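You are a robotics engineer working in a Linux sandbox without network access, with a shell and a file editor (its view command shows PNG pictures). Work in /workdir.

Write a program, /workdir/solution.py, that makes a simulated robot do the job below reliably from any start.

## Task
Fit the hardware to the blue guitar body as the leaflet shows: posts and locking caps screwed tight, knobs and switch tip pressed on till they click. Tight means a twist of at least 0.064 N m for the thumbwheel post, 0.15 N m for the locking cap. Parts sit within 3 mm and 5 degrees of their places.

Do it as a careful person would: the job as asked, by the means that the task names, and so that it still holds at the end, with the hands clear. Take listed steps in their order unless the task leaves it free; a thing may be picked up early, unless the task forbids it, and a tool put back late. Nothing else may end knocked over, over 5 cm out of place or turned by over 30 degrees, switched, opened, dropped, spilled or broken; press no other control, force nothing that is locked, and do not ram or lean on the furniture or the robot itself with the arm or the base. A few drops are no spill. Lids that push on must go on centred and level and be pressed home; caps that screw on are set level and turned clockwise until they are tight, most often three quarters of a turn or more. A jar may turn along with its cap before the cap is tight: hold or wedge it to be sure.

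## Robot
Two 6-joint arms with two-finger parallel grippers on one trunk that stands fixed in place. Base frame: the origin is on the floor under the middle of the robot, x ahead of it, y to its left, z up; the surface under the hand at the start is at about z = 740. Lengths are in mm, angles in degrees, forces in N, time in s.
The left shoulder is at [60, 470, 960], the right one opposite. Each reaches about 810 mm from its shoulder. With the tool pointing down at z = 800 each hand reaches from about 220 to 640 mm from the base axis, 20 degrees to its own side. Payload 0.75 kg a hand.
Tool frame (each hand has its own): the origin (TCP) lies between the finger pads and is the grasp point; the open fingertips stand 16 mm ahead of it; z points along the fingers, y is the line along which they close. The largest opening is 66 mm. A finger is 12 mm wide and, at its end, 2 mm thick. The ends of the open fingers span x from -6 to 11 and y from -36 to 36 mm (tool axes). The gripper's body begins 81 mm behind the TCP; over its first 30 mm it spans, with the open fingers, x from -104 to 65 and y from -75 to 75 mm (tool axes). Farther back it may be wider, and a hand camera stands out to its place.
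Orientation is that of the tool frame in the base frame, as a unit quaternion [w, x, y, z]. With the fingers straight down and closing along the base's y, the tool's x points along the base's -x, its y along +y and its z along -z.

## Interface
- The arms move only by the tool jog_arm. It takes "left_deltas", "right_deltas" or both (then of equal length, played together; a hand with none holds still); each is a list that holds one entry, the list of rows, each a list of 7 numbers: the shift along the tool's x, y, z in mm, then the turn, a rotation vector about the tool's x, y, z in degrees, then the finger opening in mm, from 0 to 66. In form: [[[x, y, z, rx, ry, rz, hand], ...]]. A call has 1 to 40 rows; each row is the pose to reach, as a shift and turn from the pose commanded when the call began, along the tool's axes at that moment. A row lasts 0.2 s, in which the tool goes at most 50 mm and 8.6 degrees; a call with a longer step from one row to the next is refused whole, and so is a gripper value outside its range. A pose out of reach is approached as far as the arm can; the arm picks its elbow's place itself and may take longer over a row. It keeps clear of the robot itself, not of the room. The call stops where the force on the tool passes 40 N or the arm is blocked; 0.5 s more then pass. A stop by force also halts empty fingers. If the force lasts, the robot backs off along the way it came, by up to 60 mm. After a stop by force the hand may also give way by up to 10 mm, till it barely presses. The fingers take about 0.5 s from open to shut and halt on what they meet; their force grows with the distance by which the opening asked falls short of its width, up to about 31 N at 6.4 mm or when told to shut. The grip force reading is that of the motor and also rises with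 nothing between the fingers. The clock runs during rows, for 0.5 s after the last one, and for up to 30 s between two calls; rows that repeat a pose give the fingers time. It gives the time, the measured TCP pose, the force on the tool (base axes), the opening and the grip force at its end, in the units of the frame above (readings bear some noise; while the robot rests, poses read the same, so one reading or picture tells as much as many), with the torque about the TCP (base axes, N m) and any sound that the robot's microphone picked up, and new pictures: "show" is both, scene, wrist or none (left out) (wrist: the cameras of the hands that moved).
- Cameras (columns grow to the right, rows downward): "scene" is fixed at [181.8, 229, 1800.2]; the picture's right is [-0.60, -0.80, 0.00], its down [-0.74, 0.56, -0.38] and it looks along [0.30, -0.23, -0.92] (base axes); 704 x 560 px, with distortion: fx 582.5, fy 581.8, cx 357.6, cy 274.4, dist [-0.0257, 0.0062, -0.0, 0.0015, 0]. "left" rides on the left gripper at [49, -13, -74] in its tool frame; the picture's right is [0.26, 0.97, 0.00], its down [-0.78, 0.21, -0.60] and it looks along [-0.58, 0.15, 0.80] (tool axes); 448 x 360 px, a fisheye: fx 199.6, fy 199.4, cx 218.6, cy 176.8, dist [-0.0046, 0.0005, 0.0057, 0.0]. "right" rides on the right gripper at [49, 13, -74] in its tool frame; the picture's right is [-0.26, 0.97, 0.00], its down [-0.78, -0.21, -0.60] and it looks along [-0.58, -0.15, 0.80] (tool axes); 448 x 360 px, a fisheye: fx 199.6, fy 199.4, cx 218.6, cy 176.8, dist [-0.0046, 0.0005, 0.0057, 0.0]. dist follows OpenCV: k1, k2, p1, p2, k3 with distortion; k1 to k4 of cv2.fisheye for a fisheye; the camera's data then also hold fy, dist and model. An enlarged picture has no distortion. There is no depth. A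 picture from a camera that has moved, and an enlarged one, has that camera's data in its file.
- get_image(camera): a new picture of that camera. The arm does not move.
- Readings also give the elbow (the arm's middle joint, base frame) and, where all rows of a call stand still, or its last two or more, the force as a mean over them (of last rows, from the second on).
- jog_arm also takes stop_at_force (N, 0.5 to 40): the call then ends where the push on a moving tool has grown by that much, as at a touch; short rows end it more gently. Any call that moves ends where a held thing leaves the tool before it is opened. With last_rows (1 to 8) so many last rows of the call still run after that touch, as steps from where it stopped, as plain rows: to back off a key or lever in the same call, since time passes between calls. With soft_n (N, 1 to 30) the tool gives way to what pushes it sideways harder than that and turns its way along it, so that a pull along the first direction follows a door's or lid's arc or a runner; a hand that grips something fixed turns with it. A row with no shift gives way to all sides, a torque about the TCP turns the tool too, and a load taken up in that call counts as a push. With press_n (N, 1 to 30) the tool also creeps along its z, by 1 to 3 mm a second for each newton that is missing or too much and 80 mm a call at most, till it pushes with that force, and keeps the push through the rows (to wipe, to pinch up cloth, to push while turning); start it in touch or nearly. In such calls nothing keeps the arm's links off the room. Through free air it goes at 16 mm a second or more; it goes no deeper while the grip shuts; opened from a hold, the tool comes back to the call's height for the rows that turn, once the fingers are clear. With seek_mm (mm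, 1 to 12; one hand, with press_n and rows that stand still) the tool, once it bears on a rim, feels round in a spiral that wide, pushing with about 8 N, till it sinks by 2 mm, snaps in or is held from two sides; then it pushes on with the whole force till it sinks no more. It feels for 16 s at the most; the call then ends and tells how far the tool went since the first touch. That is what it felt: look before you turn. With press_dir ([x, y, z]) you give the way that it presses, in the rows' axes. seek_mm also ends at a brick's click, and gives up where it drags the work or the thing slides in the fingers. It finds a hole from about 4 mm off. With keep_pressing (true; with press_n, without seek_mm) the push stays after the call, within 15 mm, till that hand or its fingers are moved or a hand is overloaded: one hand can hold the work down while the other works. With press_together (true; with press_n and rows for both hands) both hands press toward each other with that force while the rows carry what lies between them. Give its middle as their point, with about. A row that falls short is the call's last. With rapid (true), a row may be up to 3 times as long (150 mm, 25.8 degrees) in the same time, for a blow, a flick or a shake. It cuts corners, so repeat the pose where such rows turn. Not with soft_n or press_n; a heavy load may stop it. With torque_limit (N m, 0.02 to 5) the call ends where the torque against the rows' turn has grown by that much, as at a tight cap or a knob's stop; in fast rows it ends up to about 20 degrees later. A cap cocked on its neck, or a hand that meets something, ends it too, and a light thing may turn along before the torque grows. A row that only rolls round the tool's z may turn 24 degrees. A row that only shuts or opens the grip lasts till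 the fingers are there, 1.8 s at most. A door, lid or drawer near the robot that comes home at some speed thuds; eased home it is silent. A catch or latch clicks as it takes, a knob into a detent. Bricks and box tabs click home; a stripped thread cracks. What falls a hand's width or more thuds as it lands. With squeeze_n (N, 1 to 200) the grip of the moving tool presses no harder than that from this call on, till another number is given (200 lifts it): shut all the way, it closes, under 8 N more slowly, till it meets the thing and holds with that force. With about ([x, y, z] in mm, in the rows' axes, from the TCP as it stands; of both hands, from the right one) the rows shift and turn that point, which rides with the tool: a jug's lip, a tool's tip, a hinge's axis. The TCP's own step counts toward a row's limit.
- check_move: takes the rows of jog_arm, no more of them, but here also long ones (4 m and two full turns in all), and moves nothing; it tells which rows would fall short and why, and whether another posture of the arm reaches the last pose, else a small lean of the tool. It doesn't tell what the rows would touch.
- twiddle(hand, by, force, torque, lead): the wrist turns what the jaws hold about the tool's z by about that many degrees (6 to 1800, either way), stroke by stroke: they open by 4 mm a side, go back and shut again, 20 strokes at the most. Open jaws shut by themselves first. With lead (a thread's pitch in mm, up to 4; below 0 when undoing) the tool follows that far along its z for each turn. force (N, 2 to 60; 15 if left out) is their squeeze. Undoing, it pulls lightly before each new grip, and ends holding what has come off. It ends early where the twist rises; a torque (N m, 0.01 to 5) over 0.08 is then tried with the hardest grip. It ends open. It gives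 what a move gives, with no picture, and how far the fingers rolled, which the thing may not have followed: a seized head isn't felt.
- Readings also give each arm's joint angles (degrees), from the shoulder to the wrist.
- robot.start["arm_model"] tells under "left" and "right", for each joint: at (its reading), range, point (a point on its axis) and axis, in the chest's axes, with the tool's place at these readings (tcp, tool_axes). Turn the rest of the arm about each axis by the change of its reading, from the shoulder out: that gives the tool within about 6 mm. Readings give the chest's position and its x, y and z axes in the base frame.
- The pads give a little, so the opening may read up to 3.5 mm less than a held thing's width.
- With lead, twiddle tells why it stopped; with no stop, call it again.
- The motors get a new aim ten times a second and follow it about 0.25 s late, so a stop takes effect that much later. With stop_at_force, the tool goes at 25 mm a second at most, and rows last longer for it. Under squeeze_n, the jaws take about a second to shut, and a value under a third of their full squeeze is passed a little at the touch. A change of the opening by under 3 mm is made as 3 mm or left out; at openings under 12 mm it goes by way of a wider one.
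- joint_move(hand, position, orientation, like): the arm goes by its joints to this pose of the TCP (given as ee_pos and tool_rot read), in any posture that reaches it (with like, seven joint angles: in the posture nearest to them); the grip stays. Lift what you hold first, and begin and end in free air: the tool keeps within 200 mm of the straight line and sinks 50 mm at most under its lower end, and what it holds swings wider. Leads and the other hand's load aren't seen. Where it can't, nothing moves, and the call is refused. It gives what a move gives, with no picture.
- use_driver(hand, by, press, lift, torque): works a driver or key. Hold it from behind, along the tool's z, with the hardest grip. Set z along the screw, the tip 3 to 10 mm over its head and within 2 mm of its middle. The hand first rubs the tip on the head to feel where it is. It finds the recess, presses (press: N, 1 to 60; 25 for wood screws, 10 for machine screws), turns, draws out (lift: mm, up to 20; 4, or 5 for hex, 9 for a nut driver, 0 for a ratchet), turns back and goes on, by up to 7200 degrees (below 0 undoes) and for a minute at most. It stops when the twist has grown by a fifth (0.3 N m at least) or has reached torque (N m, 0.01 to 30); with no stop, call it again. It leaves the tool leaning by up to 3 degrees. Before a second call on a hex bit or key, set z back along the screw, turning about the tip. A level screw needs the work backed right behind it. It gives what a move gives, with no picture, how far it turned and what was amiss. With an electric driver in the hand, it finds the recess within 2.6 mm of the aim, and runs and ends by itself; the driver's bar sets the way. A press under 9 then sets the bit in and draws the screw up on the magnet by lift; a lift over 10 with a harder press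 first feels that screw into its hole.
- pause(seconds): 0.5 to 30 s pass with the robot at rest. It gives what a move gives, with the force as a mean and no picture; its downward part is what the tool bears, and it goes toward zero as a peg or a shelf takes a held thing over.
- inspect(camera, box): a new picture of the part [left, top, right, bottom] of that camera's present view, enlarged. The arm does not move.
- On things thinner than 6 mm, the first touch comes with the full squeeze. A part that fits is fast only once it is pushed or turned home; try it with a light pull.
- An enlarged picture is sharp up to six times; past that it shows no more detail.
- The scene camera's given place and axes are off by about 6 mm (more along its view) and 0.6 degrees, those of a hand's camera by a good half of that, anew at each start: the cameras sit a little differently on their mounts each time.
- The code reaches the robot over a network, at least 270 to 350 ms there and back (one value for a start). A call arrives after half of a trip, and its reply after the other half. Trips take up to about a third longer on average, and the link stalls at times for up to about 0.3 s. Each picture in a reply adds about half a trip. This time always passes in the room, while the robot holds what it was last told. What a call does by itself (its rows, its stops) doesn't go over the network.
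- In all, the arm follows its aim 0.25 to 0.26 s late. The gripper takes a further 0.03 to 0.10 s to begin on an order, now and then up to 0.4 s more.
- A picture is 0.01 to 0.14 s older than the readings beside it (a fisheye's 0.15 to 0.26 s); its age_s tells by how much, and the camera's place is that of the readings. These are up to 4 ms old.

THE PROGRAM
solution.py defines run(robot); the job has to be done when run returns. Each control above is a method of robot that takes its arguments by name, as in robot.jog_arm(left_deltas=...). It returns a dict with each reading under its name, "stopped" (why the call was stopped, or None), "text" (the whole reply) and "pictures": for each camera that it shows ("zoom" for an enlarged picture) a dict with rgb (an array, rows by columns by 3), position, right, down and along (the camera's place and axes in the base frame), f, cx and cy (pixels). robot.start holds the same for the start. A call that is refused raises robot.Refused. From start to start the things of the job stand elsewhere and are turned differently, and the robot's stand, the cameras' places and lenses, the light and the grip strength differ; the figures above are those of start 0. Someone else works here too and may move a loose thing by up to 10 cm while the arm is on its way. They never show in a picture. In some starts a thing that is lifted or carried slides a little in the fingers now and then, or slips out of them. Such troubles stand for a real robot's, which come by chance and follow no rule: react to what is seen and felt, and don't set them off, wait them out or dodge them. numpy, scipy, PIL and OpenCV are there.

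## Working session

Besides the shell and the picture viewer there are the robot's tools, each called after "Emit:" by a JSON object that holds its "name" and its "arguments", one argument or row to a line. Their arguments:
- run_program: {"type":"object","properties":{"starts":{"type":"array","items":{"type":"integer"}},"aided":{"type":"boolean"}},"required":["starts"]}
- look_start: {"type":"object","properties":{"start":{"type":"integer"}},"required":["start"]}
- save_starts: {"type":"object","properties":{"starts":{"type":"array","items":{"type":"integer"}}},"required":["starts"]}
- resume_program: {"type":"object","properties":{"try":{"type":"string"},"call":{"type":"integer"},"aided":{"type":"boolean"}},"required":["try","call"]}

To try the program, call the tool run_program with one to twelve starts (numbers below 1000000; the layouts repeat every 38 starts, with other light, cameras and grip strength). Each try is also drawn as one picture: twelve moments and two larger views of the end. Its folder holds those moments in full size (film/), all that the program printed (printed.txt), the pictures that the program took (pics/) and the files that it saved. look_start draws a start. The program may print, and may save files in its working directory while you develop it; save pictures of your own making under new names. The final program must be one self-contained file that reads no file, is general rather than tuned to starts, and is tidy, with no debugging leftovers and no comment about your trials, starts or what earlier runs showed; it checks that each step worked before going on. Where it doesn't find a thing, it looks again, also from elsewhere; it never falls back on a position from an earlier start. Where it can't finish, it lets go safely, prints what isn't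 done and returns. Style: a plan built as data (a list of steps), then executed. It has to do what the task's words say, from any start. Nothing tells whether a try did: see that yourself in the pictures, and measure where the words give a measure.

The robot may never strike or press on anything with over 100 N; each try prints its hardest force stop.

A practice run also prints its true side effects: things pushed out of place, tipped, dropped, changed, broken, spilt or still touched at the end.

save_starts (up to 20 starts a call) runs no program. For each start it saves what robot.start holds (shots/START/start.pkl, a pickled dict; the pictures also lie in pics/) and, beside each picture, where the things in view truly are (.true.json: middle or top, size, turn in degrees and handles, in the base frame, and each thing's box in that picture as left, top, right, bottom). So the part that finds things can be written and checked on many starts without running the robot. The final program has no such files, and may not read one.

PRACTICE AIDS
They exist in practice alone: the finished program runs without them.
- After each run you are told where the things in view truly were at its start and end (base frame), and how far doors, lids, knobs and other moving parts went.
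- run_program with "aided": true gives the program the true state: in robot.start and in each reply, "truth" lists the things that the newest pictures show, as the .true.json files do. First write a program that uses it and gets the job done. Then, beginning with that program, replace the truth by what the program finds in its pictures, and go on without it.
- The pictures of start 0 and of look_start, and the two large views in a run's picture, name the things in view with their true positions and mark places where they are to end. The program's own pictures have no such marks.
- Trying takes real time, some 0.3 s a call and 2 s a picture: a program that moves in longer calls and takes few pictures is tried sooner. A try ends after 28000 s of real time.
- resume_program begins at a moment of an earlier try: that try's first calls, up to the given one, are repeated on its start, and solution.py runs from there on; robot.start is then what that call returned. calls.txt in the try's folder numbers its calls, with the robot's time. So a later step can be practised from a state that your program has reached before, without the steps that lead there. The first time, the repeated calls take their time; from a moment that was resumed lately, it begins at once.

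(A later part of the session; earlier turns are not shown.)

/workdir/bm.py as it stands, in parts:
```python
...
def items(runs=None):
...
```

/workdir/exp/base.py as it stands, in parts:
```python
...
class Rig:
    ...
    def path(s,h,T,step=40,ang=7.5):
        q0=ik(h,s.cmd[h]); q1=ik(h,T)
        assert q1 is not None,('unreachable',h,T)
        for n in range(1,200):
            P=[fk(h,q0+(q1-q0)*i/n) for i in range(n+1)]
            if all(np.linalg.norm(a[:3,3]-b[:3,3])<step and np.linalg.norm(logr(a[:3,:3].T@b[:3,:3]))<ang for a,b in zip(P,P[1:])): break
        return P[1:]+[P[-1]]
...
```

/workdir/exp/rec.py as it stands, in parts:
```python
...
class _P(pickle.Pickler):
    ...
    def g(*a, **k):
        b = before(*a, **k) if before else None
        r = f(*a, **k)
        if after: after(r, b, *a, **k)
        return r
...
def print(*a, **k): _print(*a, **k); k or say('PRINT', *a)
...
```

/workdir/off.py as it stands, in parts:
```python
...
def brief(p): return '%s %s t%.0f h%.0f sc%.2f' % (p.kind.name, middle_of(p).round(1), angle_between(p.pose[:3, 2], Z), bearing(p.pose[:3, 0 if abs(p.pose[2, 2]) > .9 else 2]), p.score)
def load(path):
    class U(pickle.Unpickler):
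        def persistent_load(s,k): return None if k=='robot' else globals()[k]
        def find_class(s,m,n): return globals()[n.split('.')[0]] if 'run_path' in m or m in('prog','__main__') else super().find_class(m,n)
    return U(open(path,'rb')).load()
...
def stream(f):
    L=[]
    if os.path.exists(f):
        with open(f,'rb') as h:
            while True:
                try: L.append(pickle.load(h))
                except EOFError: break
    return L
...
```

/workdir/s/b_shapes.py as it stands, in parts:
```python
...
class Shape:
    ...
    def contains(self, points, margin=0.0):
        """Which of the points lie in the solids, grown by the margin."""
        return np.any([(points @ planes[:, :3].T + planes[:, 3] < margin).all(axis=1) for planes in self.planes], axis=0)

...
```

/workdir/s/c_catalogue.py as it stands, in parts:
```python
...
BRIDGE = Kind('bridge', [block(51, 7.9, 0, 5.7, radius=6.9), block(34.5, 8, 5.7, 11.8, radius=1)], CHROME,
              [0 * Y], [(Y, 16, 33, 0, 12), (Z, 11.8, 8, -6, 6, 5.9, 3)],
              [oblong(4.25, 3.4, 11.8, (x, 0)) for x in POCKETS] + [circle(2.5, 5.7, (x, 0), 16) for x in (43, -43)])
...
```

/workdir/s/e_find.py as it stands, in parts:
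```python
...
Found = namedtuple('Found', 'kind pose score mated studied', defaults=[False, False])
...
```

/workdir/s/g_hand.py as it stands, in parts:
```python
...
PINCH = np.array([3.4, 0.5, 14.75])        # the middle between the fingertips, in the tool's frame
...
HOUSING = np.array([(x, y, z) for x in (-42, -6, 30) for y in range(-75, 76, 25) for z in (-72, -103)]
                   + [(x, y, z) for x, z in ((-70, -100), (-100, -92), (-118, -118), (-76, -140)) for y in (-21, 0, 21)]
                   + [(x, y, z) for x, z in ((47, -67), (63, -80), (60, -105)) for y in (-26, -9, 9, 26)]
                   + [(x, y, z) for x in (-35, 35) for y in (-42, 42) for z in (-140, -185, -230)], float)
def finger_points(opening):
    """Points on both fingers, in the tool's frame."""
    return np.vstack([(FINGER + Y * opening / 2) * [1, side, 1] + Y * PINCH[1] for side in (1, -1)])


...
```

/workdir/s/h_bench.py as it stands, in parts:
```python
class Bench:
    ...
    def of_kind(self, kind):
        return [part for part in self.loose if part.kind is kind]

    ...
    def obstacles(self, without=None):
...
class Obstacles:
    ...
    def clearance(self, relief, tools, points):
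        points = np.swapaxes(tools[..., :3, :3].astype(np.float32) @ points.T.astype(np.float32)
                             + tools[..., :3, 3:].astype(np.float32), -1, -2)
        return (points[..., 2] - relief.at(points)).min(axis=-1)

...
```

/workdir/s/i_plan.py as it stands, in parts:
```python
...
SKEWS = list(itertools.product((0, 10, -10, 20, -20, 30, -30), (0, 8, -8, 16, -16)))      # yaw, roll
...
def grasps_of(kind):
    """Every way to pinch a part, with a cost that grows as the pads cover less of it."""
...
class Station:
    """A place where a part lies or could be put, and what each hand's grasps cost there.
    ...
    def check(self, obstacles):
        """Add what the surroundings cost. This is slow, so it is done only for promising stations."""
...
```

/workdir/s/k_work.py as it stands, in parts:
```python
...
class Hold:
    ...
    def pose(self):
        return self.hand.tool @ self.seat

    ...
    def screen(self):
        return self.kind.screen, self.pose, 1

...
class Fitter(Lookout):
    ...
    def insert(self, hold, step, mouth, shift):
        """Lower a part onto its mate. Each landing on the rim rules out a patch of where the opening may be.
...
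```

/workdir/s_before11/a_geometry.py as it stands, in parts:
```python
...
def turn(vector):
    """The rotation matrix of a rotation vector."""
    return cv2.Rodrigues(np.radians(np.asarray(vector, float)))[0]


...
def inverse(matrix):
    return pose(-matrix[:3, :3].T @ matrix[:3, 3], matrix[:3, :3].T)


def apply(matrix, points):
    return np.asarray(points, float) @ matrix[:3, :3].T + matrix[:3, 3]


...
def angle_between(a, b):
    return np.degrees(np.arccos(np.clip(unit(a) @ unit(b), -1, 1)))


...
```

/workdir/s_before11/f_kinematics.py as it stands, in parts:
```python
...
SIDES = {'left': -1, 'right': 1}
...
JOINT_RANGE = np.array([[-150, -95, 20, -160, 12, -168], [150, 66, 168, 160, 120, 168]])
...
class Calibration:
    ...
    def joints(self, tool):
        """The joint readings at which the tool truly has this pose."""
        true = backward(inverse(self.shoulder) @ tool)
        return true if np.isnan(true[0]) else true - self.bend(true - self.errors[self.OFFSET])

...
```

```bash
cd /workdir; python3 - <<'EOF'
import pickle
st=pickle.load(open('shots/12/start.pkl','rb'))
for j in st['arm_model']['right'] if isinstance(st['arm_model']['right'],list) else st['arm_model']['right'].items(): print(j)
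EOF
python3 - <<'EOF'
import sys; sys.path.insert(0,'/workdir')
from off import *
mx=[]
for r in sorted(glob.glob('/workdir/runs/01[34]_*')):
    L=stream(r+'/log.pkl'); q=np.array([[x[3][s+'_joint angles'] for s in SIDES] for x in L if 'left_joint angles' in x[3]])
    print(r[-12:],q.max(axis=(0,1)),q.min(axis=(0,1)))
EOF
```

```text
('at', [29.43, 11.98, 0.0, 83.63, -0.02, 85.26, 29.2])
('range', [[-175.0, 175.0], [-104.0, 70.0], [0.0, 0.0], [2.0, 178.0], [-175.0, 175.0], [-105.0, 126.0], [-175.0, 175.0]])
('point', [[60.0, -470.0, -48.0], [60.0, -470.0, 0.0], [60.0, -470.0, 0.0], [165.0, -410.8, 281.1], [338.3, -313.0, 261.5], [425.0, -264.1, 251.8], [423.7, -264.9, 147.0]])
('axis', [[0.0, 0.0, 1.0], [-0.4913, 0.871, 0.0], [0.0, 0.0, 0.0], [-0.4913, 0.871, 0.0], [0.8668, 0.489, -0.0978], [-0.4914, 0.8709, -0.0004], [-0.0131, -0.0078, -0.9999]])
('slides', [False, False, False, False, False, False, False])
('tcp', [422.5, -265.6, 52.0])
('tool_axes', [[-0.9999, -0.0032, 0.0123], [-0.0033, 1.0, -0.0077], [-0.0123, -0.0078, -0.9999]])
/013_start10 [ 77.1  66.9   0.  148.1  78.2 117.7 158.4] [ -24.3  -20.7    0.    28.8 -164.2   12.2 -149.5]
/013_start11 [ 70.1  64.6   0.  132.9  82.  108.4 164.4] [ -17.2  -20.7    0.    29.5 -107.5   18.9 -149.6]
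/013_start12 [ 76.1  64.9   0.  149.6 127.4 118.2 161.2] [ -33.6  -20.5    0.    29.6  -98.7   18.3 -159.2]
/013_start16 [ 68.7  65.5   0.  129.2  42.2 120.2 161.7] [  -4.9  -20.5    0.    28.   -62.9   18.8 -151.1]
/013_start18 [ 93.1  64.    0.  152.  134.6 119.6 167.7] [ -34.5  -32.7    0.    32.9 -112.7   16.  -163.5]
s/013_start2 [ 67.7  66.3   0.  132.  115.7 112.4 154.2] [ -22.2  -21.     0.    29.2  -57.    18.  -167.3]
s/013_start3 [ 70.9  65.6   0.  137.6  63.1 118.3 156.8] [ -33.9  -20.7    0.    27.2 -115.6   15.9 -168.5]
s/013_start4 [ 69.7  66.3   0.  128.6 126.1 104.3 155.7] [  -8.6  -20.4    0.    29.8 -139.3   12.4 -160.7]
s/013_start5 [ 64.8  64.    0.  138.5  71.1  99.2 154.4] [ -11.4  -20.6    0.    30.7  -90.8   19.6 -162.7]
s/013_start6 [ 72.4  66.7   0.  147.4 139.7 107.8 163.9] [ -36.4  -20.6    0.    25.6 -117.9   15.  -165.9]
s/013_start7 [ 80.3  63.6   0.  136.   74.5 117.5 157.6] [ -33.   -20.7    0.    31.   -79.5   15.6 -146.5]
s/013_start8 [ 85.1  63.7   0.  135.2 119.2 104.2 147.2] [ -37.9  -20.6    0.    30.4 -134.    14.3 -165.6]
s/014_start0 [ 72.3  61.4   0.  141.   68.6 118.4 153.9] [ -12.2  -20.5    0.    37.8 -100.9   17.8 -158.9]
s/014_start1 [ 83.6  62.6   0.  139.7  75.6 118.3 157.6] [ -21.3  -20.9    0.    29.4  -78.5   17.4 -160.7]
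/014_start10 [ 68.8  65.8   0.  155.8 109.7 117.5 156.8] [ -14.3  -20.8    0.    27.9 -161.5   11.  -154.6]
/014_start12 [ 67.7  66.1   0.  150.  128.9 118.3 159.8] [  -7.3  -20.5    0.    28.5 -154.5   18.2 -166.6]
/014_start13 [ 85.5  66.2   0.  135.4  91.7 105.6 153.3] [ -29.9  -20.8    0.    30.   -59.    13.7 -164.3]
/014_start14 [ 77.5  60.8   0.  132.9  77.9 112.3 162.2] [ -13.5  -21.1    0.    38.7  -58.    15.2 -153.8]
/014_start18 [ 85.9  62.8   0.  137.8 120.8 119.3 157.9] [ -13.5  -20.7    0.    33.2  -75.1   18.3 -161.7]
s/014_start4 [ 74.2  65.6   0.  134.9 126.3  98.6 155.6] [ -11.5  -20.5    0.    30.   -85.4   15.7 -164.1]
s/014_start6 [ 72.4  66.6   0.  147.5 153.3 107.7 164.3] [ -23.1  -20.6    0.    25.6  -74.5   15.2 -166.1]
s/014_start7 [ 73.7  64.8   0.  123.1  72.6 117.5 164.1] [ -12.7  -20.7    0.    28.9  -65.    11.1 -157.3]
s/014_start8 [ 72.7  66.8   0.  149.7 123.2 119.3 146.2] [ -31.9  -21.     0.    30.3  -88.    14.2 -165.8]
s/014_start9 [ 68.8  63.3   0.  127.5 100.2 109.6 163.7] [ -20.8  -20.6    0.    28.5 -143.3   17.1 -165.8]
```

```bash
cd /workdir; cat s/e_find.py; cat s/e_bench.py
```

```text
# ------------------------------------------------------------- finding parts

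# A part as it was seen. mated: whether it is on its place. studied: whether it was seen from two sides.
Found = namedtuple('Found', 'kind pose score mated studied', defaults=[False, False])
UNSEEN = 0.35       # what a hidden pixel counts for as any colour


def middle_of(part):
    return apply(part.pose, part.kind.middle)


def best_of(matches, default=None):
    return max(matches, key=lambda match: match.score, default=default)


def outline_in(view, points):
    """The outline of a convex solid in a picture, cut off behind the camera."""
    points = points[(points - view.eye) @ view.camera[:3, 2] > 5]
    return cv2.convexHull(np.clip(view.project(points), -1e4, 1e4).astype(np.int32)) if len(points) else None


def classify(view, known=()):
    """Give a view its colour classes, and mark the pixels where a loose part could show."""
    view.classes = colour_classes(view.rgb, view.tint)
    pixels = np.mgrid[:view.size[1]:4, :view.size[0]:4][::-1].reshape(2, -1).T + 1.5
    points = view.on_level(pixels, TABLE)
    free = (abs(points[:, :2] - TABLE_TOP[:, :2].mean(axis=0)) < np.ptp(TABLE_TOP[:, :2], axis=0) / 2).all(axis=1)
    free[free] = view.shows(points[free], -5)
    on_body = np.array([BODY_AREA.at(view.on_level(pixels, z)) == 0 for z in np.linspace(MAT, 0, 6)])
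    top = view.on_level(pixels, 0)
    free &= ~on_body.any(axis=0)
    free[on_body[-1]] = view.shows(top[on_body[-1]], -5) & (BODY_FACE.at(top[on_body[-1]]) == 0)
    view.free = cv2.resize(free.reshape(view.size[::-1] // 4).astype(np.uint8), tuple(view.size), interpolation=0)
    hide(view, known)


def single_out(view, kind, known):
    """Give a view its colour classes with only one kind's colours counting as a part's, wherever they show."""
    view.classes = colour_classes(view.rgb, view.tint)
    view.classes[..., PART] = view.classes[..., kind.colours].max(axis=2)
    view.free = np.ones(view.size[::-1], np.uint8)
    hide(view, [apply(place, solid) for shape, place, _ in view.screens for solid in shape.solids] + known)


def hide(view, solids, margin=2):
    """Mark the pixels that known solids explain."""
    for points in solids:
        outline = outline_in(view, points)
        if outline is not None:
            cv2.fillConvexPoly(view.free, outline, 0)
            cv2.polylines(view.free, [outline], True, 0, int(2 * margin * scale_at(view, points.mean(axis=0))) + 1)


def scale_at(view, point):
    """Pixels to the millimetre."""
    sight = point - view.eye
    return view.focal[0] / (norm(sight) if view.fisheye else max(sight @ view.camera[:3, 2], norm(sight) / 3))


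class Window:
    """A square of a view's colour classes around a point, as seen face on."""

    def __init__(self, view, centre, half, cell):
        self.eye, self.centre, self.cell, self.half = view.eye, centre, cell, int(half / cell) + 1
        self.ahead = unit(centre - view.eye)
        right = unit(np.cross(self.ahead, view.camera[:3, 1]))
        self.axes = np.array([right, np.cross(self.ahead, right)])
        where = view.project(self.points(self.half)).astype(np.float32)
        blur = max(cell * scale_at(view, centre) / 2, 0.3)
        free = cv2.remap(view.free.astype(np.float32), where, None, cv2.INTER_LINEAR)
        self.classes = [cv2.remap(cv2.GaussianBlur(layer, (0, 0), blur), where, None, cv2.INTER_LINEAR) * free
                        + UNSEEN * (1 - free) for layer in cv2.split(view.classes)]

    def points(self, half):
        return self.centre + np.mgrid[-half:half + 1, -half:half + 1][::-1].transpose(1, 2, 0) * self.cell @ self.axes

    def scores(self, kind, place, half):
        """For each shift of a part, how well its colours show on it and no part shows around it.

        Where chrome mirrors the bench it looks like the bench, so it hardly counts there.
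        """
        rays = unit(self.points(half) - self.eye)
        pieces, normals = kind.screen.cast(apply(inverse(place), self.eye), rays.reshape(-1, 3) @ place[:3, :3])
        normals = normals.reshape(rays.shape) @ place[:3, :3].T
        mirrored = rays[..., 2] - 2 * (rays * normals).sum(axis=2) * normals[..., 2] < 0.1
        paint = np.take([*kind.colours, -1], pieces).reshape(mirrored.shape)
        paint[(paint == -1) & (cv2.dilate((paint != -1).astype(np.uint8), np.ones((5, 5))) > 0)] = PART
        masks = {colour: (paint == colour) * np.where(mirrored & (colour == CHROME), 0.015, 1) for colour in (*kind.colours, PART)}
        areas = {colour: mask.sum() + 0.2 for colour, mask in masks.items()}
        total = sum(np.sqrt(areas[colour]) for colour in set(kind.colours))
        return sum(cv2.matchTemplate(self.classes[colour], masks[colour].astype(np.float32), cv2.TM_CCORR)
                   / (-area if colour == PART else np.sqrt(area) * total) for colour, area in areas.items())

    def best(self, kind, place, half):
        """The best score of a part, and its pose for that, shifted on the level."""
        _, score, _, cells = cv2.minMaxLoc(self.scores(kind, place, half))
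        shift = (np.array(cells) + half - self.half) * self.cell @ self.axes
        return score, pose(shift - self.ahead * shift[2] / self.ahead[2]) @ place


def colour_score(kind, place, view):
    """How well a view's colours bear out a part at this pose, from 0 to 1."""
    window = Window(view, apply(place, kind.middle), 1.2 * kind.radius, kind.radius / 24)
    return window.scores(kind, place, window.half)[0, 0]


def rated(kind, found, views, doubt=0):
    """A fitted part, scored by both its edges and its colours."""
    colours = np.mean([colour_score(kind, found.pose, view) for view in views])
    return Found(kind, found.pose, (found.score + colours) / 2 - doubt)


def reach_for(kind, place, view):
    """How many pixels off the edges of a roughly placed part may be."""
    return np.clip(0.15 * kind.radius * scale_at(view, place[:3, 3]), 3, 12)


def levels_under(kind, place):
    """The lowest and highest ground near a part, and the ground under its middle."""
    heights = GROUND.at(apply(place, kind.shape.points * [1.05, 1.05, 1]) + SCATTER[:, None])
    return heights.min(), heights.max(), GROUND.at(apply(place, kind.middle))


def guesses(kind, view, pixel, reach):
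    """The resting poses near a line of sight whose silhouettes match the colours best."""
    level = next((z for z in (0, MAT) if GROUND.at(view.on_level(pixel, z + kind.middle[2])) >= z), TABLE)
    centre = view.on_level(pixel, level + kind.middle[2])
    cell = kind.radius / (24 if kind.large else 14)
    half = int(kind.radius / cell) + 4
    window = Window(view, centre, (half + 1) * cell + reach, cell)
    results = []
    for rest in kind.rests:
        best = [window.best(kind, kind.resting(rest, heading, centre, level), half)
                for heading in kind.headings(rest, 6 if kind.large else 15)]
        results += [this for last, this, following in zip(best[-1:] + best, best, best[1:] + best[:1])
                    if this[0] >= max(last[0], following[0])]
    results.sort(key=lambda result: -result[0])
    return [place for score, place in results[:4] if score > max(0.2, results[0][0] - 0.25)]


def slid(place, view, rise):
    """A pose moved along the line of sight until it is higher by the rise."""
    sight = place[:3, 3] - view.eye
    return pose(sight * rise / sight[2]) @ place


def rise_to_rest(kind, place, ground=GROUND):
    """How far a part has to rise so that it just touches the ground."""
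    points = apply(place, kind.shape.points)
    return (ground.at(points) - points[:, 2]).max()


def tipped(kind, place):
    """The poses in which a part may lie that has tipped over a step near it."""
    middle, ring = apply(place, kind.middle), circle(kind.radius, 0)
    downhill = -unit(GROUND.at(middle + ring) @ ring)
    angles = [min(range(0, 50, 3), key=lambda angle: rise_to_rest(kind, moved_about(place, middle, np.r_[
        downhill * shift, np.cross(Z, downhill) * angle]))) for shift in (0, 4)]
    angles = {angles[0], angles[1] if abs(angles[1] - angles[0]) > 9 else angles[0]} - {0}
    return [moved_about(place, middle, np.r_[0, 0, 0, np.cross(Z, downhill) * angle]) for angle in angles]


def refine(kind, guess, views):
    """The part as it lies near a guessed resting pose: squarely on one level, or tipped at a step."""
    def result(found, level):
        points = apply(found.pose, kind.shape.points)
        sunk = (GROUND_CORE.at(points) > points[:, 2] + 4).any()
        return rated(kind, found, views, 0.02 * (not level) + 0.1 * sunk)

    reach = reach_for(kind, guess, views[0])
    low, high, under = levels_under(kind, guess)
    results = []
    for level in {low, high, under}:
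        start = slid(guess, views[0], level - apply(guess, kind.corners)[:, 2].min())
        if level in levels_under(kind, start):
            found = fit(views, kind.shape, start, [4, 4, 0.3, 0.3, 0.3, 10], reach)
            results.append(result(found, len(set(levels_under(kind, found.pose))) == 1 or lies_flat(kind, found.pose)))
    for start in tipped(kind, guess) if high > low else []:
        for spread in ([4, 4, 2, 8, 8, 10], [2, 2, 1, 4, 4, 5]):
            rise = np.clip(rise_to_rest(kind, start), *np.array([low, high]) - apply(start, kind.corners)[:, 2].min())
            start = (found := fit(views, kind.shape, slid(start, views[0], rise), spread, reach)).pose
        results.append(result(found, False))
    return best_of(results, Found(kind, guess, 0))


def lies_flat(kind, place):
    """Whether a part that overhangs a step is borne by the level under its middle."""
    level = apply(place, kind.corners)[:, 2].min()
    return (abs(GROUND.at(apply(place, kind.middle) + 2 * SCATTER) - level) < 1).all() and \
        levels_under(kind, place)[1] < level + 1


def search(kind, views, pixel, reach):
    """The best match for a kind of part that rests on the ground around a pixel of the first view."""
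    results = []
    for guess in guesses(kind, views[0], pixel, reach):
        others = [view for view in views[1:] if view.shows(apply(guess, kind.corners[::4])).mean() > 0.8]
        results.append(refine(kind, guess, views[:1] + others))
    return best_of(results, Found(kind, np.eye(4), 0))


def loose_guesses(kind, view, point, reach):
    """The best matches for a kind of part in any pose around a point, at a distance that is yet uncertain."""
    window, places = Window(view, point, 1.36 * kind.radius + reach, kind.radius / 14), []
    matches = sorted((window.best(kind, pose(point, rotation) @ pose(-kind.middle), 18) for rotation in kind.turns()),
                     key=lambda match: -match[0] - 0.03 * match[1][2, 2])
    for score, place in matches[:80]:
        if score > 0.25 and len(places) < 14 and all(
                norm(change_to(nearest_alike(kind, place, other), other) / np.repeat([kind.radius / 2, 30], 3)) > 1
                for other in places):
            places.append(place)
    results = []
    for place in places:
        for stretch in (2, 1):
            found = fit([view], kind.shape, place, [4, 4, kind.radius / 8, 12, 12, 12], stretch * reach_for(kind, place, view))
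            place = found.pose
        results.append(rated(kind, found, [view]))
    return sorted(results, key=lambda found: -found.score)[:5]


def borne_out(kind, start, views):
    """A part fitted to views from different sides, and scored by how well each of them shows it."""
    place = fit(views, kind.shape, start, [3, 3, 3, 8, 8, 8], reach_for(kind, start, views[0])).pose
    singles = [fit([view], kind.shape, place, [1, 1, 1, 2, 2, 2], 2 * scale_at(view, place[:3, 3])) for view in views]
    scores = [rated(kind, single, [view]).score for single, view in zip(singles, views)]
    doubt = (0.04 if kind.large else 0.02) * (1 - place[2, 2]) + 0.2 * (rise_to_rest(kind, place, GROUND_CORE) > 18)
    return Found(kind, place, (min(scores) + np.mean(scores)) / 2 - doubt, studied=True)


def cross_checked(guess, first, second):
    """A guess from one view, at the distance at which another view bears it out."""
    kind, middle = guess.kind, middle_of(guess)
    _, other = Window(second, middle, 1.36 * kind.radius + 18, kind.radius / 14).best(kind, guess.pose, 18)
    sights = np.array([middle - first.eye, second.eye - apply(other, kind.middle)]).T
    distance = np.linalg.lstsq(sights, second.eye - first.eye, rcond=None)[0][0]
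    return borne_out(kind, pose(sights[:, 0] * (distance - 1)) @ guess.pose, [first, second])


def polished(found, views):
    """The best match near another. Rows of like features, and ends that look alike, make for false ones."""
    kind = found.kind
    steps = np.diag([kind.radius / 5, kind.radius / 8, kind.radius / 8, 14, 14, 10])
    changes = [*steps, *-steps, np.r_[0, 0, 0, 180 * X], np.r_[0, 0, 0, 90 * X], np.r_[0, 0, 0, -90 * X]]
    for _ in range(4):
        last, found = found, best_of([found] + [
            borne_out(kind, found.pose @ moved_about(np.eye(4), kind.middle, change), views) for change in changes])
        if found.score < last.score + 0.01:
            break
    return found


def triangulated(guesses, views):
    """The best match in two views that comes of guesses from the first; None if there are no guesses."""
    checked = sorted((cross_checked(guess, *views) for guess in guesses), key=lambda found: -found.score)
    return best_of(polished(found, views) for found in checked[:2])


def patches(view):
    """The unexplained coloured patches of a view: their middle pixels, sizes, main colours and wholeness."""
    strong = ((view.classes[..., PART] > 0.55) & (view.free > 0)).astype(np.uint8)
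    count, labels, boxes, _ = cv2.connectedComponentsWithStats(cv2.morphologyEx(strong, cv2.MORPH_CLOSE, np.ones((5, 5))))
    cut = set(labels[cv2.erode(view.free, np.ones((5, 5)), borderValue=0) == 0])
    for label in range(1, count):
        left, top, width, height, area = boxes[label]
        pixel = np.array([left + width / 2, top + height / 2])
        scale = scale_at(view, view.on_level(pixel, MAT))
        if area > max(14 * scale ** 2, 10):
            yield pixel, max(width, height) / scale, view.classes[labels == label].mean(axis=0), label not in cut


def match_patch(kind, views, pixel, size, colours):
    """The best match for a kind of part in a patch, if that is large enough and has its colour."""
    if size < 0.7 * kind.radius or colours[list(kind.colours)].max() < 0.4 * colours[PART]:
        return Found(kind, np.eye(4), 0)
    return search(kind, views, pixel, max(size - kind.radius, kind.radius) / 2)


def find_parts(views, large):
    """The large or the small parts that explain the first view's patches. They are then marked as explained."""
    view, parts = views[0], []
    for pixel, size, colours, whole in sorted(patches(view), key=lambda patch: -patch[1]):
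        for _ in range(3):
            best = best_of(match_patch(kind, views, pixel, size, colours) for kind in KINDS if kind.large == large)
            if best.score < 0.45:
                break
            points = apply(best.pose, best.kind.shape.points)
            if view.shows(points).mean() < (0.6 if large and best.score > 0.6 else 0.85) or \
                    view.sample(view.free, points).mean() < 0.5:
                break
            parts.append(best)
            for other in views:
                hide(other, [apply(best.pose, piece) for piece in best.kind.pieces])
            if size < 2.6 * best.kind.radius:
                break
    return parts


# --------------------------------------------------------------------- bench

class Relief:
    """Heights over the bench, on a grid of millimetres."""

    CORNER, SIZE = np.array([-380, -640]), (860, 1260)

    def __init__(self, heights):
        self.heights = np.array(np.broadcast_to(heights, self.SIZE), np.float32)

    def add(self, points, top=None, convex=True):
        """Raise the cells under a solid to its top."""
        cells = np.round(points[:, 1::-1] - self.CORNER[::-1]).astype(np.int32)
        low, high = np.maximum(cells.min(axis=0), 0), np.maximum(cells.max(axis=0) + 1, 0)
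        patch = self.heights[low[1]:high[1], low[0]:high[0]]
        if patch.size:
            mask = np.zeros(patch.shape, np.uint8)
            cv2.fillPoly(mask, [(cv2.convexHull(cells) if convex else cells) - low], 1)
            np.maximum(patch, points[:, 2].max() if top is None else top, out=patch, where=mask > 0)

    def at(self, points):
        cells = (np.asarray(points)[..., :2] - self.CORNER + 0.5).astype(np.intp)
        return self.heights[cells[..., 0].clip(0, self.SIZE[0] - 1), cells[..., 1].clip(0, self.SIZE[1] - 1)]

    def widened(self, margin):
        return Relief(cv2.dilate(self.heights, cv2.getStructuringElement(cv2.MORPH_ELLIPSE, (2 * margin + 1,) * 2)))


GROUND = Relief(TABLE)
for solid in [MAT_BOARD, NECK_POCKET] + RACKS:
    GROUND.add(solid)
GROUND.add(OUTLINE, 0, convex=False)
GROUND_CORE = Relief(-Relief(-GROUND.heights).widened(3).heights)
BODY_AREA = Relief(np.where(GROUND.heights > -20, 0, TABLE)).widened(3)
BODY_FACE = Relief(np.where(GROUND.heights == 0, 0, 1))
for at in CAVITIES:
    BODY_FACE.add(oblong(35.5, 19.5, 1, at))
BODY_FACE = BODY_FACE.widened(3)
SCATTER = 1.5 * np.array([X, -X, Y, -Y])
TABLE_TOP = oblong(275, 560, TABLE, (55, -10))
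LEAFLET = np.array([(x, y, TABLE + z) for x, z in ((0, 0), (145, 260), (170, 0)) for y in (-212, 212)])
LEAFLET_SHAPE = Shape([LEAFLET], spacing=100)
FITTINGS = ([lathe((7, 0), (7, 2), at=at, sides=12) for at in BUSHINGS + STUDS + POTS]
            + [lathe((3, 0), (3, 22.6), at=at, sides=8) for at in STUDS]
            + [lathe((3, 0), (3, 15.4), at=at, sides=8) for at in POTS]
            + [lathe((16, 0), (16, 1), at=SWITCH), lathe((7, 0), (7, 4), at=SWITCH), lathe((2, 0), (2, 15), at=SWITCH)])


def colour_classes(rgb, tint):
    """How far each pixel belongs to each colour class. The mat and the table share one tint."""
    red, green, blue = cv2.split(cv2.GaussianBlur(rgb.astype(np.float32), (0, 0), 0.8) + 10)
    cool = np.log(blue / red) - tint - 0.1 * ramp(red, 160, 265)
    grey = ramp(cool, 0.08, 0.24) * ramp(np.log(blue / red), 0.45, 0.25)
    yellow = ramp(cool, -0.05, -0.2) * ramp(np.log(blue / green), -0.35, -0.6) * ramp(red, 55, 80)
    pale = ramp(np.log(green * green / red / blue), 0.25, 0.33) * ramp(green, 120, 150) * ramp(blue / red, 1.2, 1)
    glare = 0.7 * ramp(green, 225, 245) * ramp(blue, 185, 205)
    gold = np.maximum.reduce([ramp(cool, -0.25, -0.45) * ramp(red, 55, 80), yellow, pale, glare])
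    dark = np.maximum(grey * ramp(green, 160, 125), ramp(np.maximum(red, blue), 60, 45))
    classes = [gold, grey * ramp(green, 115, 150), dark, grey * ramp(green, 35, 80), np.maximum(gold, grey)]
    return np.dstack(classes).astype(np.float32)


def tint_of(views):
    """The ratio of blue to red in which a camera shows the mat."""
    points = np.mgrid[-160:160:8, -420:420:8, MAT:MAT + 1].reshape(3, -1).T
    points = points[GROUND.widened(30).at(points) == MAT]
    colours = np.vstack([view.sample(view.rgb, points[view.shows(points)]) for view in views]) + 10.0
    return np.median(np.log(colours[:, 2] / colours[:, 0]))


def best_match(scores, spots, weights, headings):
    """The pose at which a pattern of weighted spots collects most from scores(points) on the table."""
    step, half = 3, 250
    cells = np.mgrid[-half:half, -half:half].transpose(1, 2, 0) * step
    image = scores(cells).astype(np.float32)
    reach = int(norm(spots, axis=1).max() / step) + 1
    results = []
    for heading in headings:
        pattern = np.zeros((2 * reach + 1,) * 2, np.float32)
        np.add.at(pattern, tuple((np.round(spots @ turn(Z * heading)[:2, :2].T / step).astype(int) + reach).T), weights)
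        _, score, _, (column, row) = cv2.minMaxLoc(cv2.filter2D(image, -1, pattern, borderType=cv2.BORDER_CONSTANT))
        results.append((score / abs(weights).sum(), heading, *cells[row, column]))
    score, heading, x, y = max(results)
    return pose((x, y, 0), turn(Z * heading)), score


def find_body(view):
    """The rough pose of the blue body in a picture, and how well it matches."""
    def scores(cells):
        points = np.c_[cells.reshape(-1, 2), np.zeros(cells.size // 2)]
        colours = view.sample(view.rgb, points)
        return ((2 * blueness(colours) - 1) * (colours.max(axis=1) > 70) * view.shows(points)).reshape(cells.shape[:2])
    spots = np.mgrid[-150:150:3, -210:210:3].reshape(2, -1).T
    spots = spots[GROUND.at(spots) == 0]
    return best_match(scores, spots, np.ones(len(spots)), range(-12, 13, 4))


def blueness(rgb):
    rgb = rgb.astype(np.float32)
    return np.clip((rgb[..., 2] - rgb[..., 0] - 8) / (rgb[..., 2] + 20) * 5, 0, 1)


def find_leaflet(views):
    """The leaflet's pose: where the bare table ends behind the mat."""
    def scores(cells):
        points = np.c_[cells.reshape(-1, 2), np.full(cells.size // 2, TABLE)]
        behind = np.flatnonzero((points[:, 0] > 172) & (points[:, 0] < 420) & (abs(points[:, 1]) < 420))
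        bare, paper = np.zeros((2, len(points)))
        for view in views:
            shown = behind[view.shows(points[behind]) & (GROUND.at(view.on_level(view.project(points[behind]), 0)) < 0)]
            red, green, blue = view.sample(view.rgb, points[shown]).T + 10.0
            cool = np.log(blue / red) - view.tint
            bare[shown] += (abs(cool - 0.05) < 0.15) & (green > 100)
            paper[shown] += (cool > 0.25) & (green > 100)
        return np.where(bare > 0.3 * paper, -1, np.sign(paper)).reshape(cells.shape[:2])
    spots = np.mgrid[-18:60:3, -234:235:3].reshape(2, -1).T
    inside = (spots[:, 0] >= 0) & (abs(spots[:, 1]) <= 210)
    rim = (spots[:, 0] < 18) | (abs(spots[:, 1]) > 186)
    return best_match(scores, spots[rim], np.where(inside, 1.0, -1.0)[rim], np.arange(-21, 22, 1.5))
```

```bash
cd /workdir; cat sh.py; python3 sh.py 014_start12 488 489 491 493 499 501 506 508
```

```text
"""sh.py RUN call call ... : show pictures of calls"""
from d import *
def pics_of(run):
    C=[l.split() for l in open(f'/workdir/runs/{run}/calls.txt')]
    Z_=sorted(glob.glob(f'/workdir/runs/{run}/pics/*_zoom.png'),key=lambda f:int(f.split('/')[-1].split('_')[0]))
    return dict(zip([int(c[0]) for c in C if c[3]=='inspect'],Z_))
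if __name__=='__main__':
    P=pics_of(sys.argv[1]); ims=[]; want=[]
    for a in sys.argv[2:]: want+=[n for n in P if int(a.split('-')[0])<=n<=int(a.split('-')[-1])]
    for n in want:
        im=cv2.resize(np.array(Image.open(P[n]).convert('RGB')),(300,300),interpolation=cv2.INTER_AREA); cv2.putText(im,str(n),(3,14),0,.5,(255,255,0),1); ims.append(im)
    save('a',tile(ims,min(5,len(ims)))); print(len(ims))
8
```

View /workdir/pics/a.png

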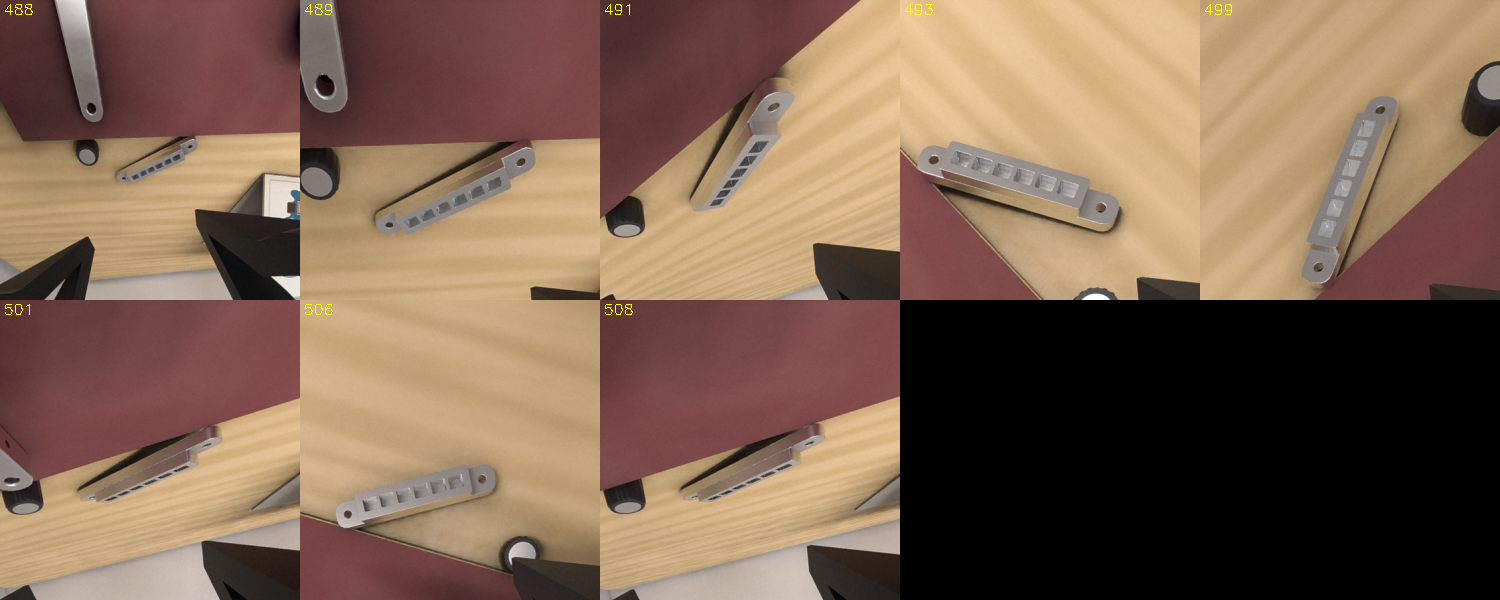

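```bash
cd /workdir; cat > t12.py <<'EOF'
from off import *
f=load('runs/014_start12/state_565_13.pkl')
f.bench.loose=[Found(p.kind,p.pose,p.score) for p in f.bench.loose]
f0=load('runs/014_start12/state_485_6.pkl')
print([brief(p) for p in f.bench.of_kind(BRIDGE)])
P=[pose((197,-301,-41),turn(Z*119)@turn(Y*-7))@pose(-BRIDGE.middle),pose((204,-302,-47),turn(Z*117))@pose(-BRIDGE.middle),pose((204,-302,-47),turn(Z*104))@pose(-BRIDGE.middle)]
f.bench.loose=[p for p in f.bench.loose if p.kind is not BRIDGE]
ob=f.bench.obstacles(); g=grasps_of(BRIDGE)
for lim in (66,69):
  JOINT_RANGE[1,1]=lim
  for place in P:
    for sk in (SKEWS,list(itertools.product((0,15,-15,30,-30,42,-42),(0,8,-8,16,-16,24,-24)))):
        s=Station(BRIDGE,place,f.hands,g,skews=sk)
        idx=np.argwhere(np.isfinite(s.costs)); c0=s.costs.copy()
        s.check(ob); print(lim,'reach',len(idx),'checked',np.isfinite(s.costs).sum(),s.costs.min())
        tot=s.costs+g.costs
        for h,p,k in np.argwhere(np.isfinite(tot))[np.argsort(tot[np.isfinite(tot)])][:3]:
            T=s.places[p]@g.tools[k]; o=s.openings[p,k]
            loc=apply(inverse(place)@T,finger_points(o)); pen=[m for m in (0,-1,-2,-3) if BRIDGE.screen.contains(loc,m).any()]
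            print('    ',h,sk[p%len(sk)],'lean',angle_between(T[:3,2],-Z).round(),'roll',np.degrees(np.arcsin(T[2,1])).round(),'w',g.widths[k],'tips',apply(g.tools[k],PINCH),'fing',ob.clearance(ob.near,T,finger_points(o)).round(1),'hous',ob.clearance(ob.wide,T,HOUSING).round(1),c0[h,p,k].round(1),s.costs[h,p,k].round(1),g.costs[k].round(1),'pen',pen,f.hands[h].model.joints(T))
EOF
python3 t12.py
```

```text
['bridge [ 197.2 -301.9  -40.7] t8 h119 sc0.78']
66 reach 6 checked 6 6.804942662813811
     1 (30, -16) lean 47.0 roll 16.0 w 16.0 tips [1.16 0.   9.41] fing 2.6 hous 22.7 6.8 6.8 1.3 pen [] [ 21.89  65.82  49.04 -52.12  37.25  96.1 ]
     1 (30, 16) lean 47.0 roll 16.0 w 16.0 tips [-1.16  0.    9.41] fing 2.6 hous 22.7 6.8 6.8 1.3 pen [] [ 21.89  65.82  49.04 -52.12  37.25  96.1 ]
     1 (30, -16) lean 47.0 roll 16.0 w 16.0 tips [2.38 0.   7.83] fing 1.3 hous 21.4 6.8 8.1 0.9 pen [0] [ 22.03  65.86  49.25 -52.42  37.19  96.55]
66 reach 936 checked 366 5.9116173073166
     1 (42, 8) lean 46.0 roll 8.0 w 16.0 tips [2.38 0.   4.17] fing 2.6 hous 18.9 6.2 6.2 0.2 pen [0, -1, -2] [ 20.36  65.43  50.2  -47.51  32.36  76.97]
     1 (42, -8) lean 46.0 roll 8.0 w 16.0 tips [-2.38  0.    4.17] fing 2.6 hous 18.9 6.2 6.2 0.2 pen [0, -1, -2] [ 20.36  65.43  50.2  -47.51  32.36  76.97]
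     1 (42, -8) lean 46.0 roll 8.0 w 16.0 tips [0.03 0.   3.5 ] fing 2.2 hous 18.5 6.1 6.1 0.2 pen [0, -1, -2] [ 20.53  64.98  51.21 -48.27  32.08  77.95]
66 reach 0 checked 0 inf
66 reach 498 checked 22 13.548237232344132
     1 (42, -16) lean 40.0 roll -16.0 w 16.0 tips [1.83 0.   8.38] fing 0.1 hous 5.2 7.2 13.6 1.3 pen [0] [  17.47   64.81   49.66  -25.82   29.43 -118.18]
     1 (42, 16) lean 40.0 roll -16.0 w 16.0 tips [-1.83  0.    8.38] fing 0.1 hous 5.2 7.2 13.6 1.3 pen [0] [  17.47   64.81   49.66  -25.82   29.43 -118.18]
     1 (42, -16) lean 40.0 roll 16.0 w 16.0 tips [-0.67  0.    8.41] fing 0.2 hous 16.0 7.3 13.5 1.3 pen [] [ 16.82  65.75  46.92 -23.84  30.83  59.25]
66 reach 0 checked 0 inf
66 reach 86 checked 0 inf
69 reach 224 checked 78 6.482432339588948
     1 (30, -16) lean 40.0 roll 16.0 w 16.0 tips [-3.54  0.    5.29] fing 2.5 hous 31.3 6.7 6.7 0.5 pen [] [ 19.64  67.91  42.01 -34.54  39.91  78.55]
     1 (30, 16) lean 40.0 roll 16.0 w 16.0 tips [3.54 0.   5.29] fing 2.5 hous 31.3 6.7 6.7 0.5 pen [] [ 19.64  67.91  42.01 -34.54  39.91  78.55]
     1 (30, 16) lean 40.0 roll 16.0 w 16.0 tips [0. 0. 6.] fing 1.5 hous 32.4 6.6 6.8 0.6 pen [] [ 19.89  66.99  43.67 -35.2   39.42  79.51]
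69 reach 1708 checked 794 4.850488531607878
     1 (42, 0) lean 53.0 roll -0.0 w 16.0 tips [4.33 0.   3.5 ] fing 2.5 hous 9.5 5.1 5.1 0.0 pen [0, -1, -2] [ 22.86  67.93  49.28 -64.67  36.66  86.93]
     1 (42, 0) lean 53.0 roll 0.0 w 16.0 tips [-4.33  0.    3.5 ] fing 2.5 hous 9.5 5.1 5.1 0.0 pen [0, -1, -2] [ 22.86  67.93  49.28 -64.67  36.66  86.93]
     1 (42, 0) lean 53.0 roll 0.0 w 16.0 tips [-2.6  0.   4.5] fing 3.7 hous 10.7 5.1 5.1 0.1 pen [0, -1, -2] [ 22.97  67.45  50.06 -65.03  36.62  87.44]
69 reach 24 checked 4 14.539743559018287
     1 (30, -16) lean 40.0 roll 16.0 w 16.0 tips [1.83 0.   8.38] fing -0.0 hous 28.9 6.9 14.5 1.3 pen [] [ 19.59  69.    40.2  -33.66  40.43  77.66]
     1 (30, 16) lean 40.0 roll 16.0 w 16.0 tips [-1.83  0.    8.38] fing -0.0 hous 28.9 6.9 14.5 1.3 pen [] [ 19.59  69.    40.2  -33.66  40.43  77.66]
     1 (30, -16) lean 40.0 roll 16.0 w 16.0 tips [3.41 0.   7.16] fing -1.2 hous 27.7 6.8 16.9 1.0 pen [] [ 19.73  68.89  40.66 -33.98  40.21  78.13]
69 reach 952 checked 72 6.114208290014836
     1 (42, -8) lean 46.0 roll 8.0 w 16.0 tips [2.12 0.   8.12] fing 2.0 hous 17.6 6.1 6.1 1.1 pen [0, -1, -2] [ 20.39  66.83  47.42 -45.76  34.07  75.73]
     1 (42, 8) lean 46.0 roll 8.0 w 16.0 tips [-2.12  0.    8.12] fing 2.0 hous 17.6 6.1 6.1 1.1 pen [0, -1, -2] [ 20.39  66.83  47.42 -45.76  34.07  75.73]
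     1 (42, -8) lean 46.0 roll 8.0 w 16.0 tips [-0.35  0.    8.47] fing 2.3 hous 18.0 6.2 6.2 1.2 pen [0, -1] [ 20.23  67.32  46.32 -45.02  34.4   74.77]
69 reach 0 checked 0 inf
69 reach 520 checked 0 inf
```

```bash
cd /workdir; cat pk.py hops.py mt.py; python3 hops.py 014; python3 pk.py 014 | tail -30
```

```text
import sys,re,glob,numpy as np
rows=[]
for d in sorted(glob.glob('runs/%s_start*'%sys.argv[1])):
    L=[re.sub(r' +',' ',l.rstrip()).replace('[ ','[') for l in open(d+'/dev.txt')]
    for i,l in enumerate(L):
        if ' plan ' in l and 'NONE' not in l:
            for j in range(i+1,min(i+5,len(L))):
                if ' plan ' in L[j]: break
                m=re.search(r'settle \[(.*?)\] -> \[(.*?)\] \[(.*?)\] (\d) calls',L[j])
                if m:
                    a,b=(np.array(x.split(),float) for x in m.groups()[:2])
                    rows.append((d[5:],L[j].split(']')[0],l.split('plan ')[1].split(' [')[0],a,b,int(m[4]),L[j+1][:110]))
                    break
A=np.array([r[3] for r in rows]); print(len(rows),'lateral',np.percentile(np.linalg.norm(A[:,:2],axis=1),[50,75,90,95,99]).round(1),'z',np.percentile(A[:,2],[1,5,25,50,75,95,99]).round(1))
for r in rows:
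    if np.linalg.norm(r[3][:2])>3 or r[3][2]>3.5 or np.linalg.norm(r[4])>2.5: print(*r)
import sys,re,glob,collections,numpy as np
H=collections.defaultdict(lambda:collections.defaultdict(list))
for d in sorted(glob.glob('runs/%s_start*'%sys.argv[1]),key=lambda d:int(d.split('start')[1])):
    s=d.split('start')[1]; n=0; kind=None; side=''; out=[]
    for l in open(d+'/dev.txt'):
        m=re.search(r'STEP (\d+) (.*?) at',l)
        if m: kind=m[2].split()[-1]
        m=re.search(r' plan .* w (\S+) (left|right) final lean (\S+) (\S+)',l)
        if m: side=m[2][0]+m[4]+('x' if m[1]=='8.0' else ''); n=0
        if re.search(r'\]   mate',l): n+=1
        if 'inserted' in l or 'does not go in' in l:
            hops=n-(kind in('post','saddle','cap','tip')); H[kind][s].append('%d%s%s'%(hops,'' if 'inserted' in l else '!','(%s)'%side*(kind=='saddle' or hops>5)))
for k in H:
    print(k); print('   '+' | '.join('%s: %s'%(s,' '.join(v)) for s,v in H[k].items()))
from off import *
run=sys.argv[1]; R=Run(run); F={}
for f in R.F: F.setdefault(f[0],[]).append(f)
ims=[]
for n in map(int,sys.argv[2:]):
    v=R.view(n); f=F[n][-1]; sh=eval(f[2]); T=f[5][0]
    k=500/len(v.rgb); im=draw(v,[(sh,f[3]),(sh,T)][1:],'%d %s sc%.2f seen%.0f %s'%(n,f[1],f[5][1],f[5][3],change_to(T,f[3])[:3].round(1)),k); ims.append(im)
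save('a',tile(ims,3))
pickup
   0: 1 1 | 1: 1 1 | 4: 1 1 | 6: 1 1 | 7: 1 1 | 8: 1 1 | 9: 1 1 | 10: 1 1 | 12: 1 1 | 13: 1 1 | 14: 1 1 | 18: 1 1
ring
   0: 2 1 | 1: 1 1 | 4: 1 1 | 6: 1 1 | 7: 1 1 | 8: 1 1 | 9: 1 1 | 10: 1 1 | 12: 1 1 | 13: 1 2 | 14: 1 1 | 18: 1 1
post
   0: 1 1 | 1: 1 1 | 4: 3 1 | 6: 1 1 | 7: 1 1 | 8: 1 1 | 9: 2 1 | 10: 6(r-38) 1 | 12: 1 1 | 13: 1 1 | 14: 1 1 | 18: 1 3
bridge
   0: 3 | 4: 4 3 | 6: 1 | 7: 2 | 8: 2 | 9: 1 | 10: 1 | 13: 1 | 14: 2 | 18: 2
saddle
   0: 3(l-15x) 1(l-8) 1(l-15) 1(l-8) 1(l0) 1(l0) | 4: 2(l-38) 2(l-30) 8(l-30) 1(l-23) 17!(l-30) 4(l-23) 1(l-23) | 6: 1(r-23) 3(r-23) 1(r-15) 1(r-23) 2(r-15) 1(r-23) | 7: 1(l-30x) 1(l-23) 1(l-23) 1(l-15) 4(l-15) 1(l-8) | 8: 7(l-38x) 1(l-45) 10(l-45) 3(l-38) 4(l-45) 9(l-30) | 9: 2(r-23) 2(r-23) 1(r-23) 10(r-23) 12(r-23) 5(r-23) 1(r-8) | 10: 1(l-45x) 4(l-30) 7(l-30) 5(l-30) 4(l-30) 1(l-23) | 13: 17!(l-38x) 17!(l-38x) 6(l-30x) 11(r0) 1(r0) 17!(l-45) 17!(l-45) 17!(l-45) 17!(l-45) 2(l-45) 17!(l-38) | 14: 1(l-15x) 1(l-8) 1(l-15) 1(l-8) 1(l0) 1(l8) | 18: 1(l-15) 2(l-8) 3(l-8) 1(l-8) 3(l0) 6(l0)
tailpiece
   0: 1 | 1: 1 | 4: 1 | 6: 1 | 7: 1 | 8: 1 | 9: 3 | 10: 1 | 12: 8(l-23) | 14: 1 | 18: 1
cap
   0: 1 1 | 1: 1 1 | 4: 1 1 | 6: 1 1 | 7: 2 1 | 8: 1 1 | 9: 1 1 | 10: 1 1 | 12: 1 1 | 14: 1 1 | 18: 2 2
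knob
   0: 1 1 1 | 1: 1 1 2 | 4: 1 1 1 | 6: 1 1 1 | 7: 1 3 3 | 8: 1 1 1 | 9: 1 1 1 | 10: 2 1 1 | 12: 1 1 5 | 14: 2 3 1 | 18: 1 1 1
tip
   0: 1 | 1: 1 | 6: 1 | 7: 1 | 8: 1 | 9: 1 | 10: 1 | 12: 1 | 14: 2 | 18: 1
319 lateral [0.9 1.4 2.  2.6 4.5] z [-2.6 -1.7 -0.6  0.1  0.8  2.4  6.7]
014_start1 [425 1070 bridge [ 3.98 -2.29  9.39] [ 4.31 -3.42  8.75] 4 [427 1080] PRINT bridge at (0, 44): the fingers did not get hold of it; looking again
014_start10 [118 269 cream pickup [ 1.55 -3.07  4.98] [ 1.19 -1.37  5.27] 4 [121 273] measure [5.69 -3.17 9.81 6.86 1.94 0.96] sc 0.46 last 0.20 y -1.53 w 37.8
014_start10 [182 407 pickup ring [ 1.07 -0.7   0.43] [2.08 0.25 1.99] 4 [185 410] measure [0.93 0.15 -0.73 -0.28 -0.11 0.15] sc 0.94 last 0.47 y 0.64 w 45.6
014_start10 [565 1335 bridge [-4.41  1.21  1.76] [-4.18  0.95  1.62] 5 [568 1339] measure [1.26 -0.14 -2.26 1.35 0.65 1.2 ] sc 0.70 last 0.49 y 0.54 w 15.4
014_start10 [836 1815 saddle [-3.05 -0.59  1.1 ] [ 1.58 -0.29  1.82] 4 [839 1818] measure [-0.3 0.36 1.35 -3.63 2.42 -3.07] sc 0.81 last 0.80 y 0.29 w 5.3
014_start12 [597 1548 tailpiece [-1.95 -2.39  1.57] [-1.82 -0.95  1.32] 4 [600 1551] measure [-0.07 1.12 0.3 -3.7 -1.83 -0.66] sc 0.70 last 0.51 y 1.21 w 17.2
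014_start12 [883 2187 locking cap [4.45 0.92 9.62] [ 0.32 -1.93  0.22] 4 [886 2191] measure [0.93 -0.41 -0.33 0.35 2.7 0.6 ] sc 0.70 last 0.35 y 0.16 w 18.8
014_start13 [583 1385 saddle [ 1.98 -0.34  3.76] [-0.31  0.53 -0.12] 3 [586 1388] measure [0.08 0.02 -0.64 0.02 -0.09 -0.23] sc 0.91 last 0.86 y 0.50 w 6.8
014_start18 [198 416 thumbwheel post [ 0.2  -2.25  0.49] [-0.63  0.42 -2.52] 4 [201 420] measure [-1.05 -25.59 1.19 179.07 -3.01 16.89] sc 0.69 last 0.76 y 1.25 w 4.8
014_start4 [455 1130 bridge [ 3.96 -1.13  7.04] [-6.43  0.34 -4.15] 4 [458 1134] measure [0.74 0.96 -4.09 8.2 0.62 1.47] sc 0.16 last 0.25 y 2.30 w 11.8
014_start4 [558 1364 bridge [-0.15 -0.72  1.7 ] [ 0.85 -0.36  2.66] 4 [561 1367] measure [-1.34 -0.14 0.52 -0.25 -0.37 0.37] sc 0.61 last 0.21 y 0.36 w 11.8
014_start4 [895 1975 saddle [-0.66 -0.41 -1.34] [ 2.13 -0.13  1.45] 4 [898 1978] measure [-0.07 -0.57 -0.34 3.69 -0.21 0.18] sc 0.78 last 0.76 y 0.35 w 5.3
014_start4 [1531 3373 knob [1.51 3.18 0.55] [-0.7   0.56 -0.4 ] 1 [1534 3376] measure [0.67 -0.39 0.01 -2.2 -0.39 2.56] sc 0.60 last 0.33 y 0.15 w 22.6
014_start6 [532 1323 bridge [ 4.86  1.31 10.83] [ 5.11  1.06 10.51] 4 [534 1328] PRINT bridge at (0, 44): the fingers did not get hold of it; looking again
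014_start7 [457 1142 bridge [-0.98  2.94 -0.66] [-0.36  0.26  0.58] 1 [460 1145] measure [3.75 -0.04 -1.36 0.08 -2.9 -1.47] sc 0.44 last 0.32 y 0.37 w 15.5
014_start7 [711 1597 tailpiece [ 2.52 -0.33  0.7 ] [ 1.36 -1.29  2.31] 4 [714 1600] measure [0.36 -0.05 1.11 0.86 0.1 0.45] sc 0.71 last 0.47 y 0.56 w 17.3
014_start9 [764 1707 saddle [2.55 0.35 2.41] [1.42 1.34 3.23] 4 [767 1711] measure [-0.08 -0.28 0.48 1.18 1.05 2.09] sc 0.80 last 0.94 y 0.45 w 5.5
```

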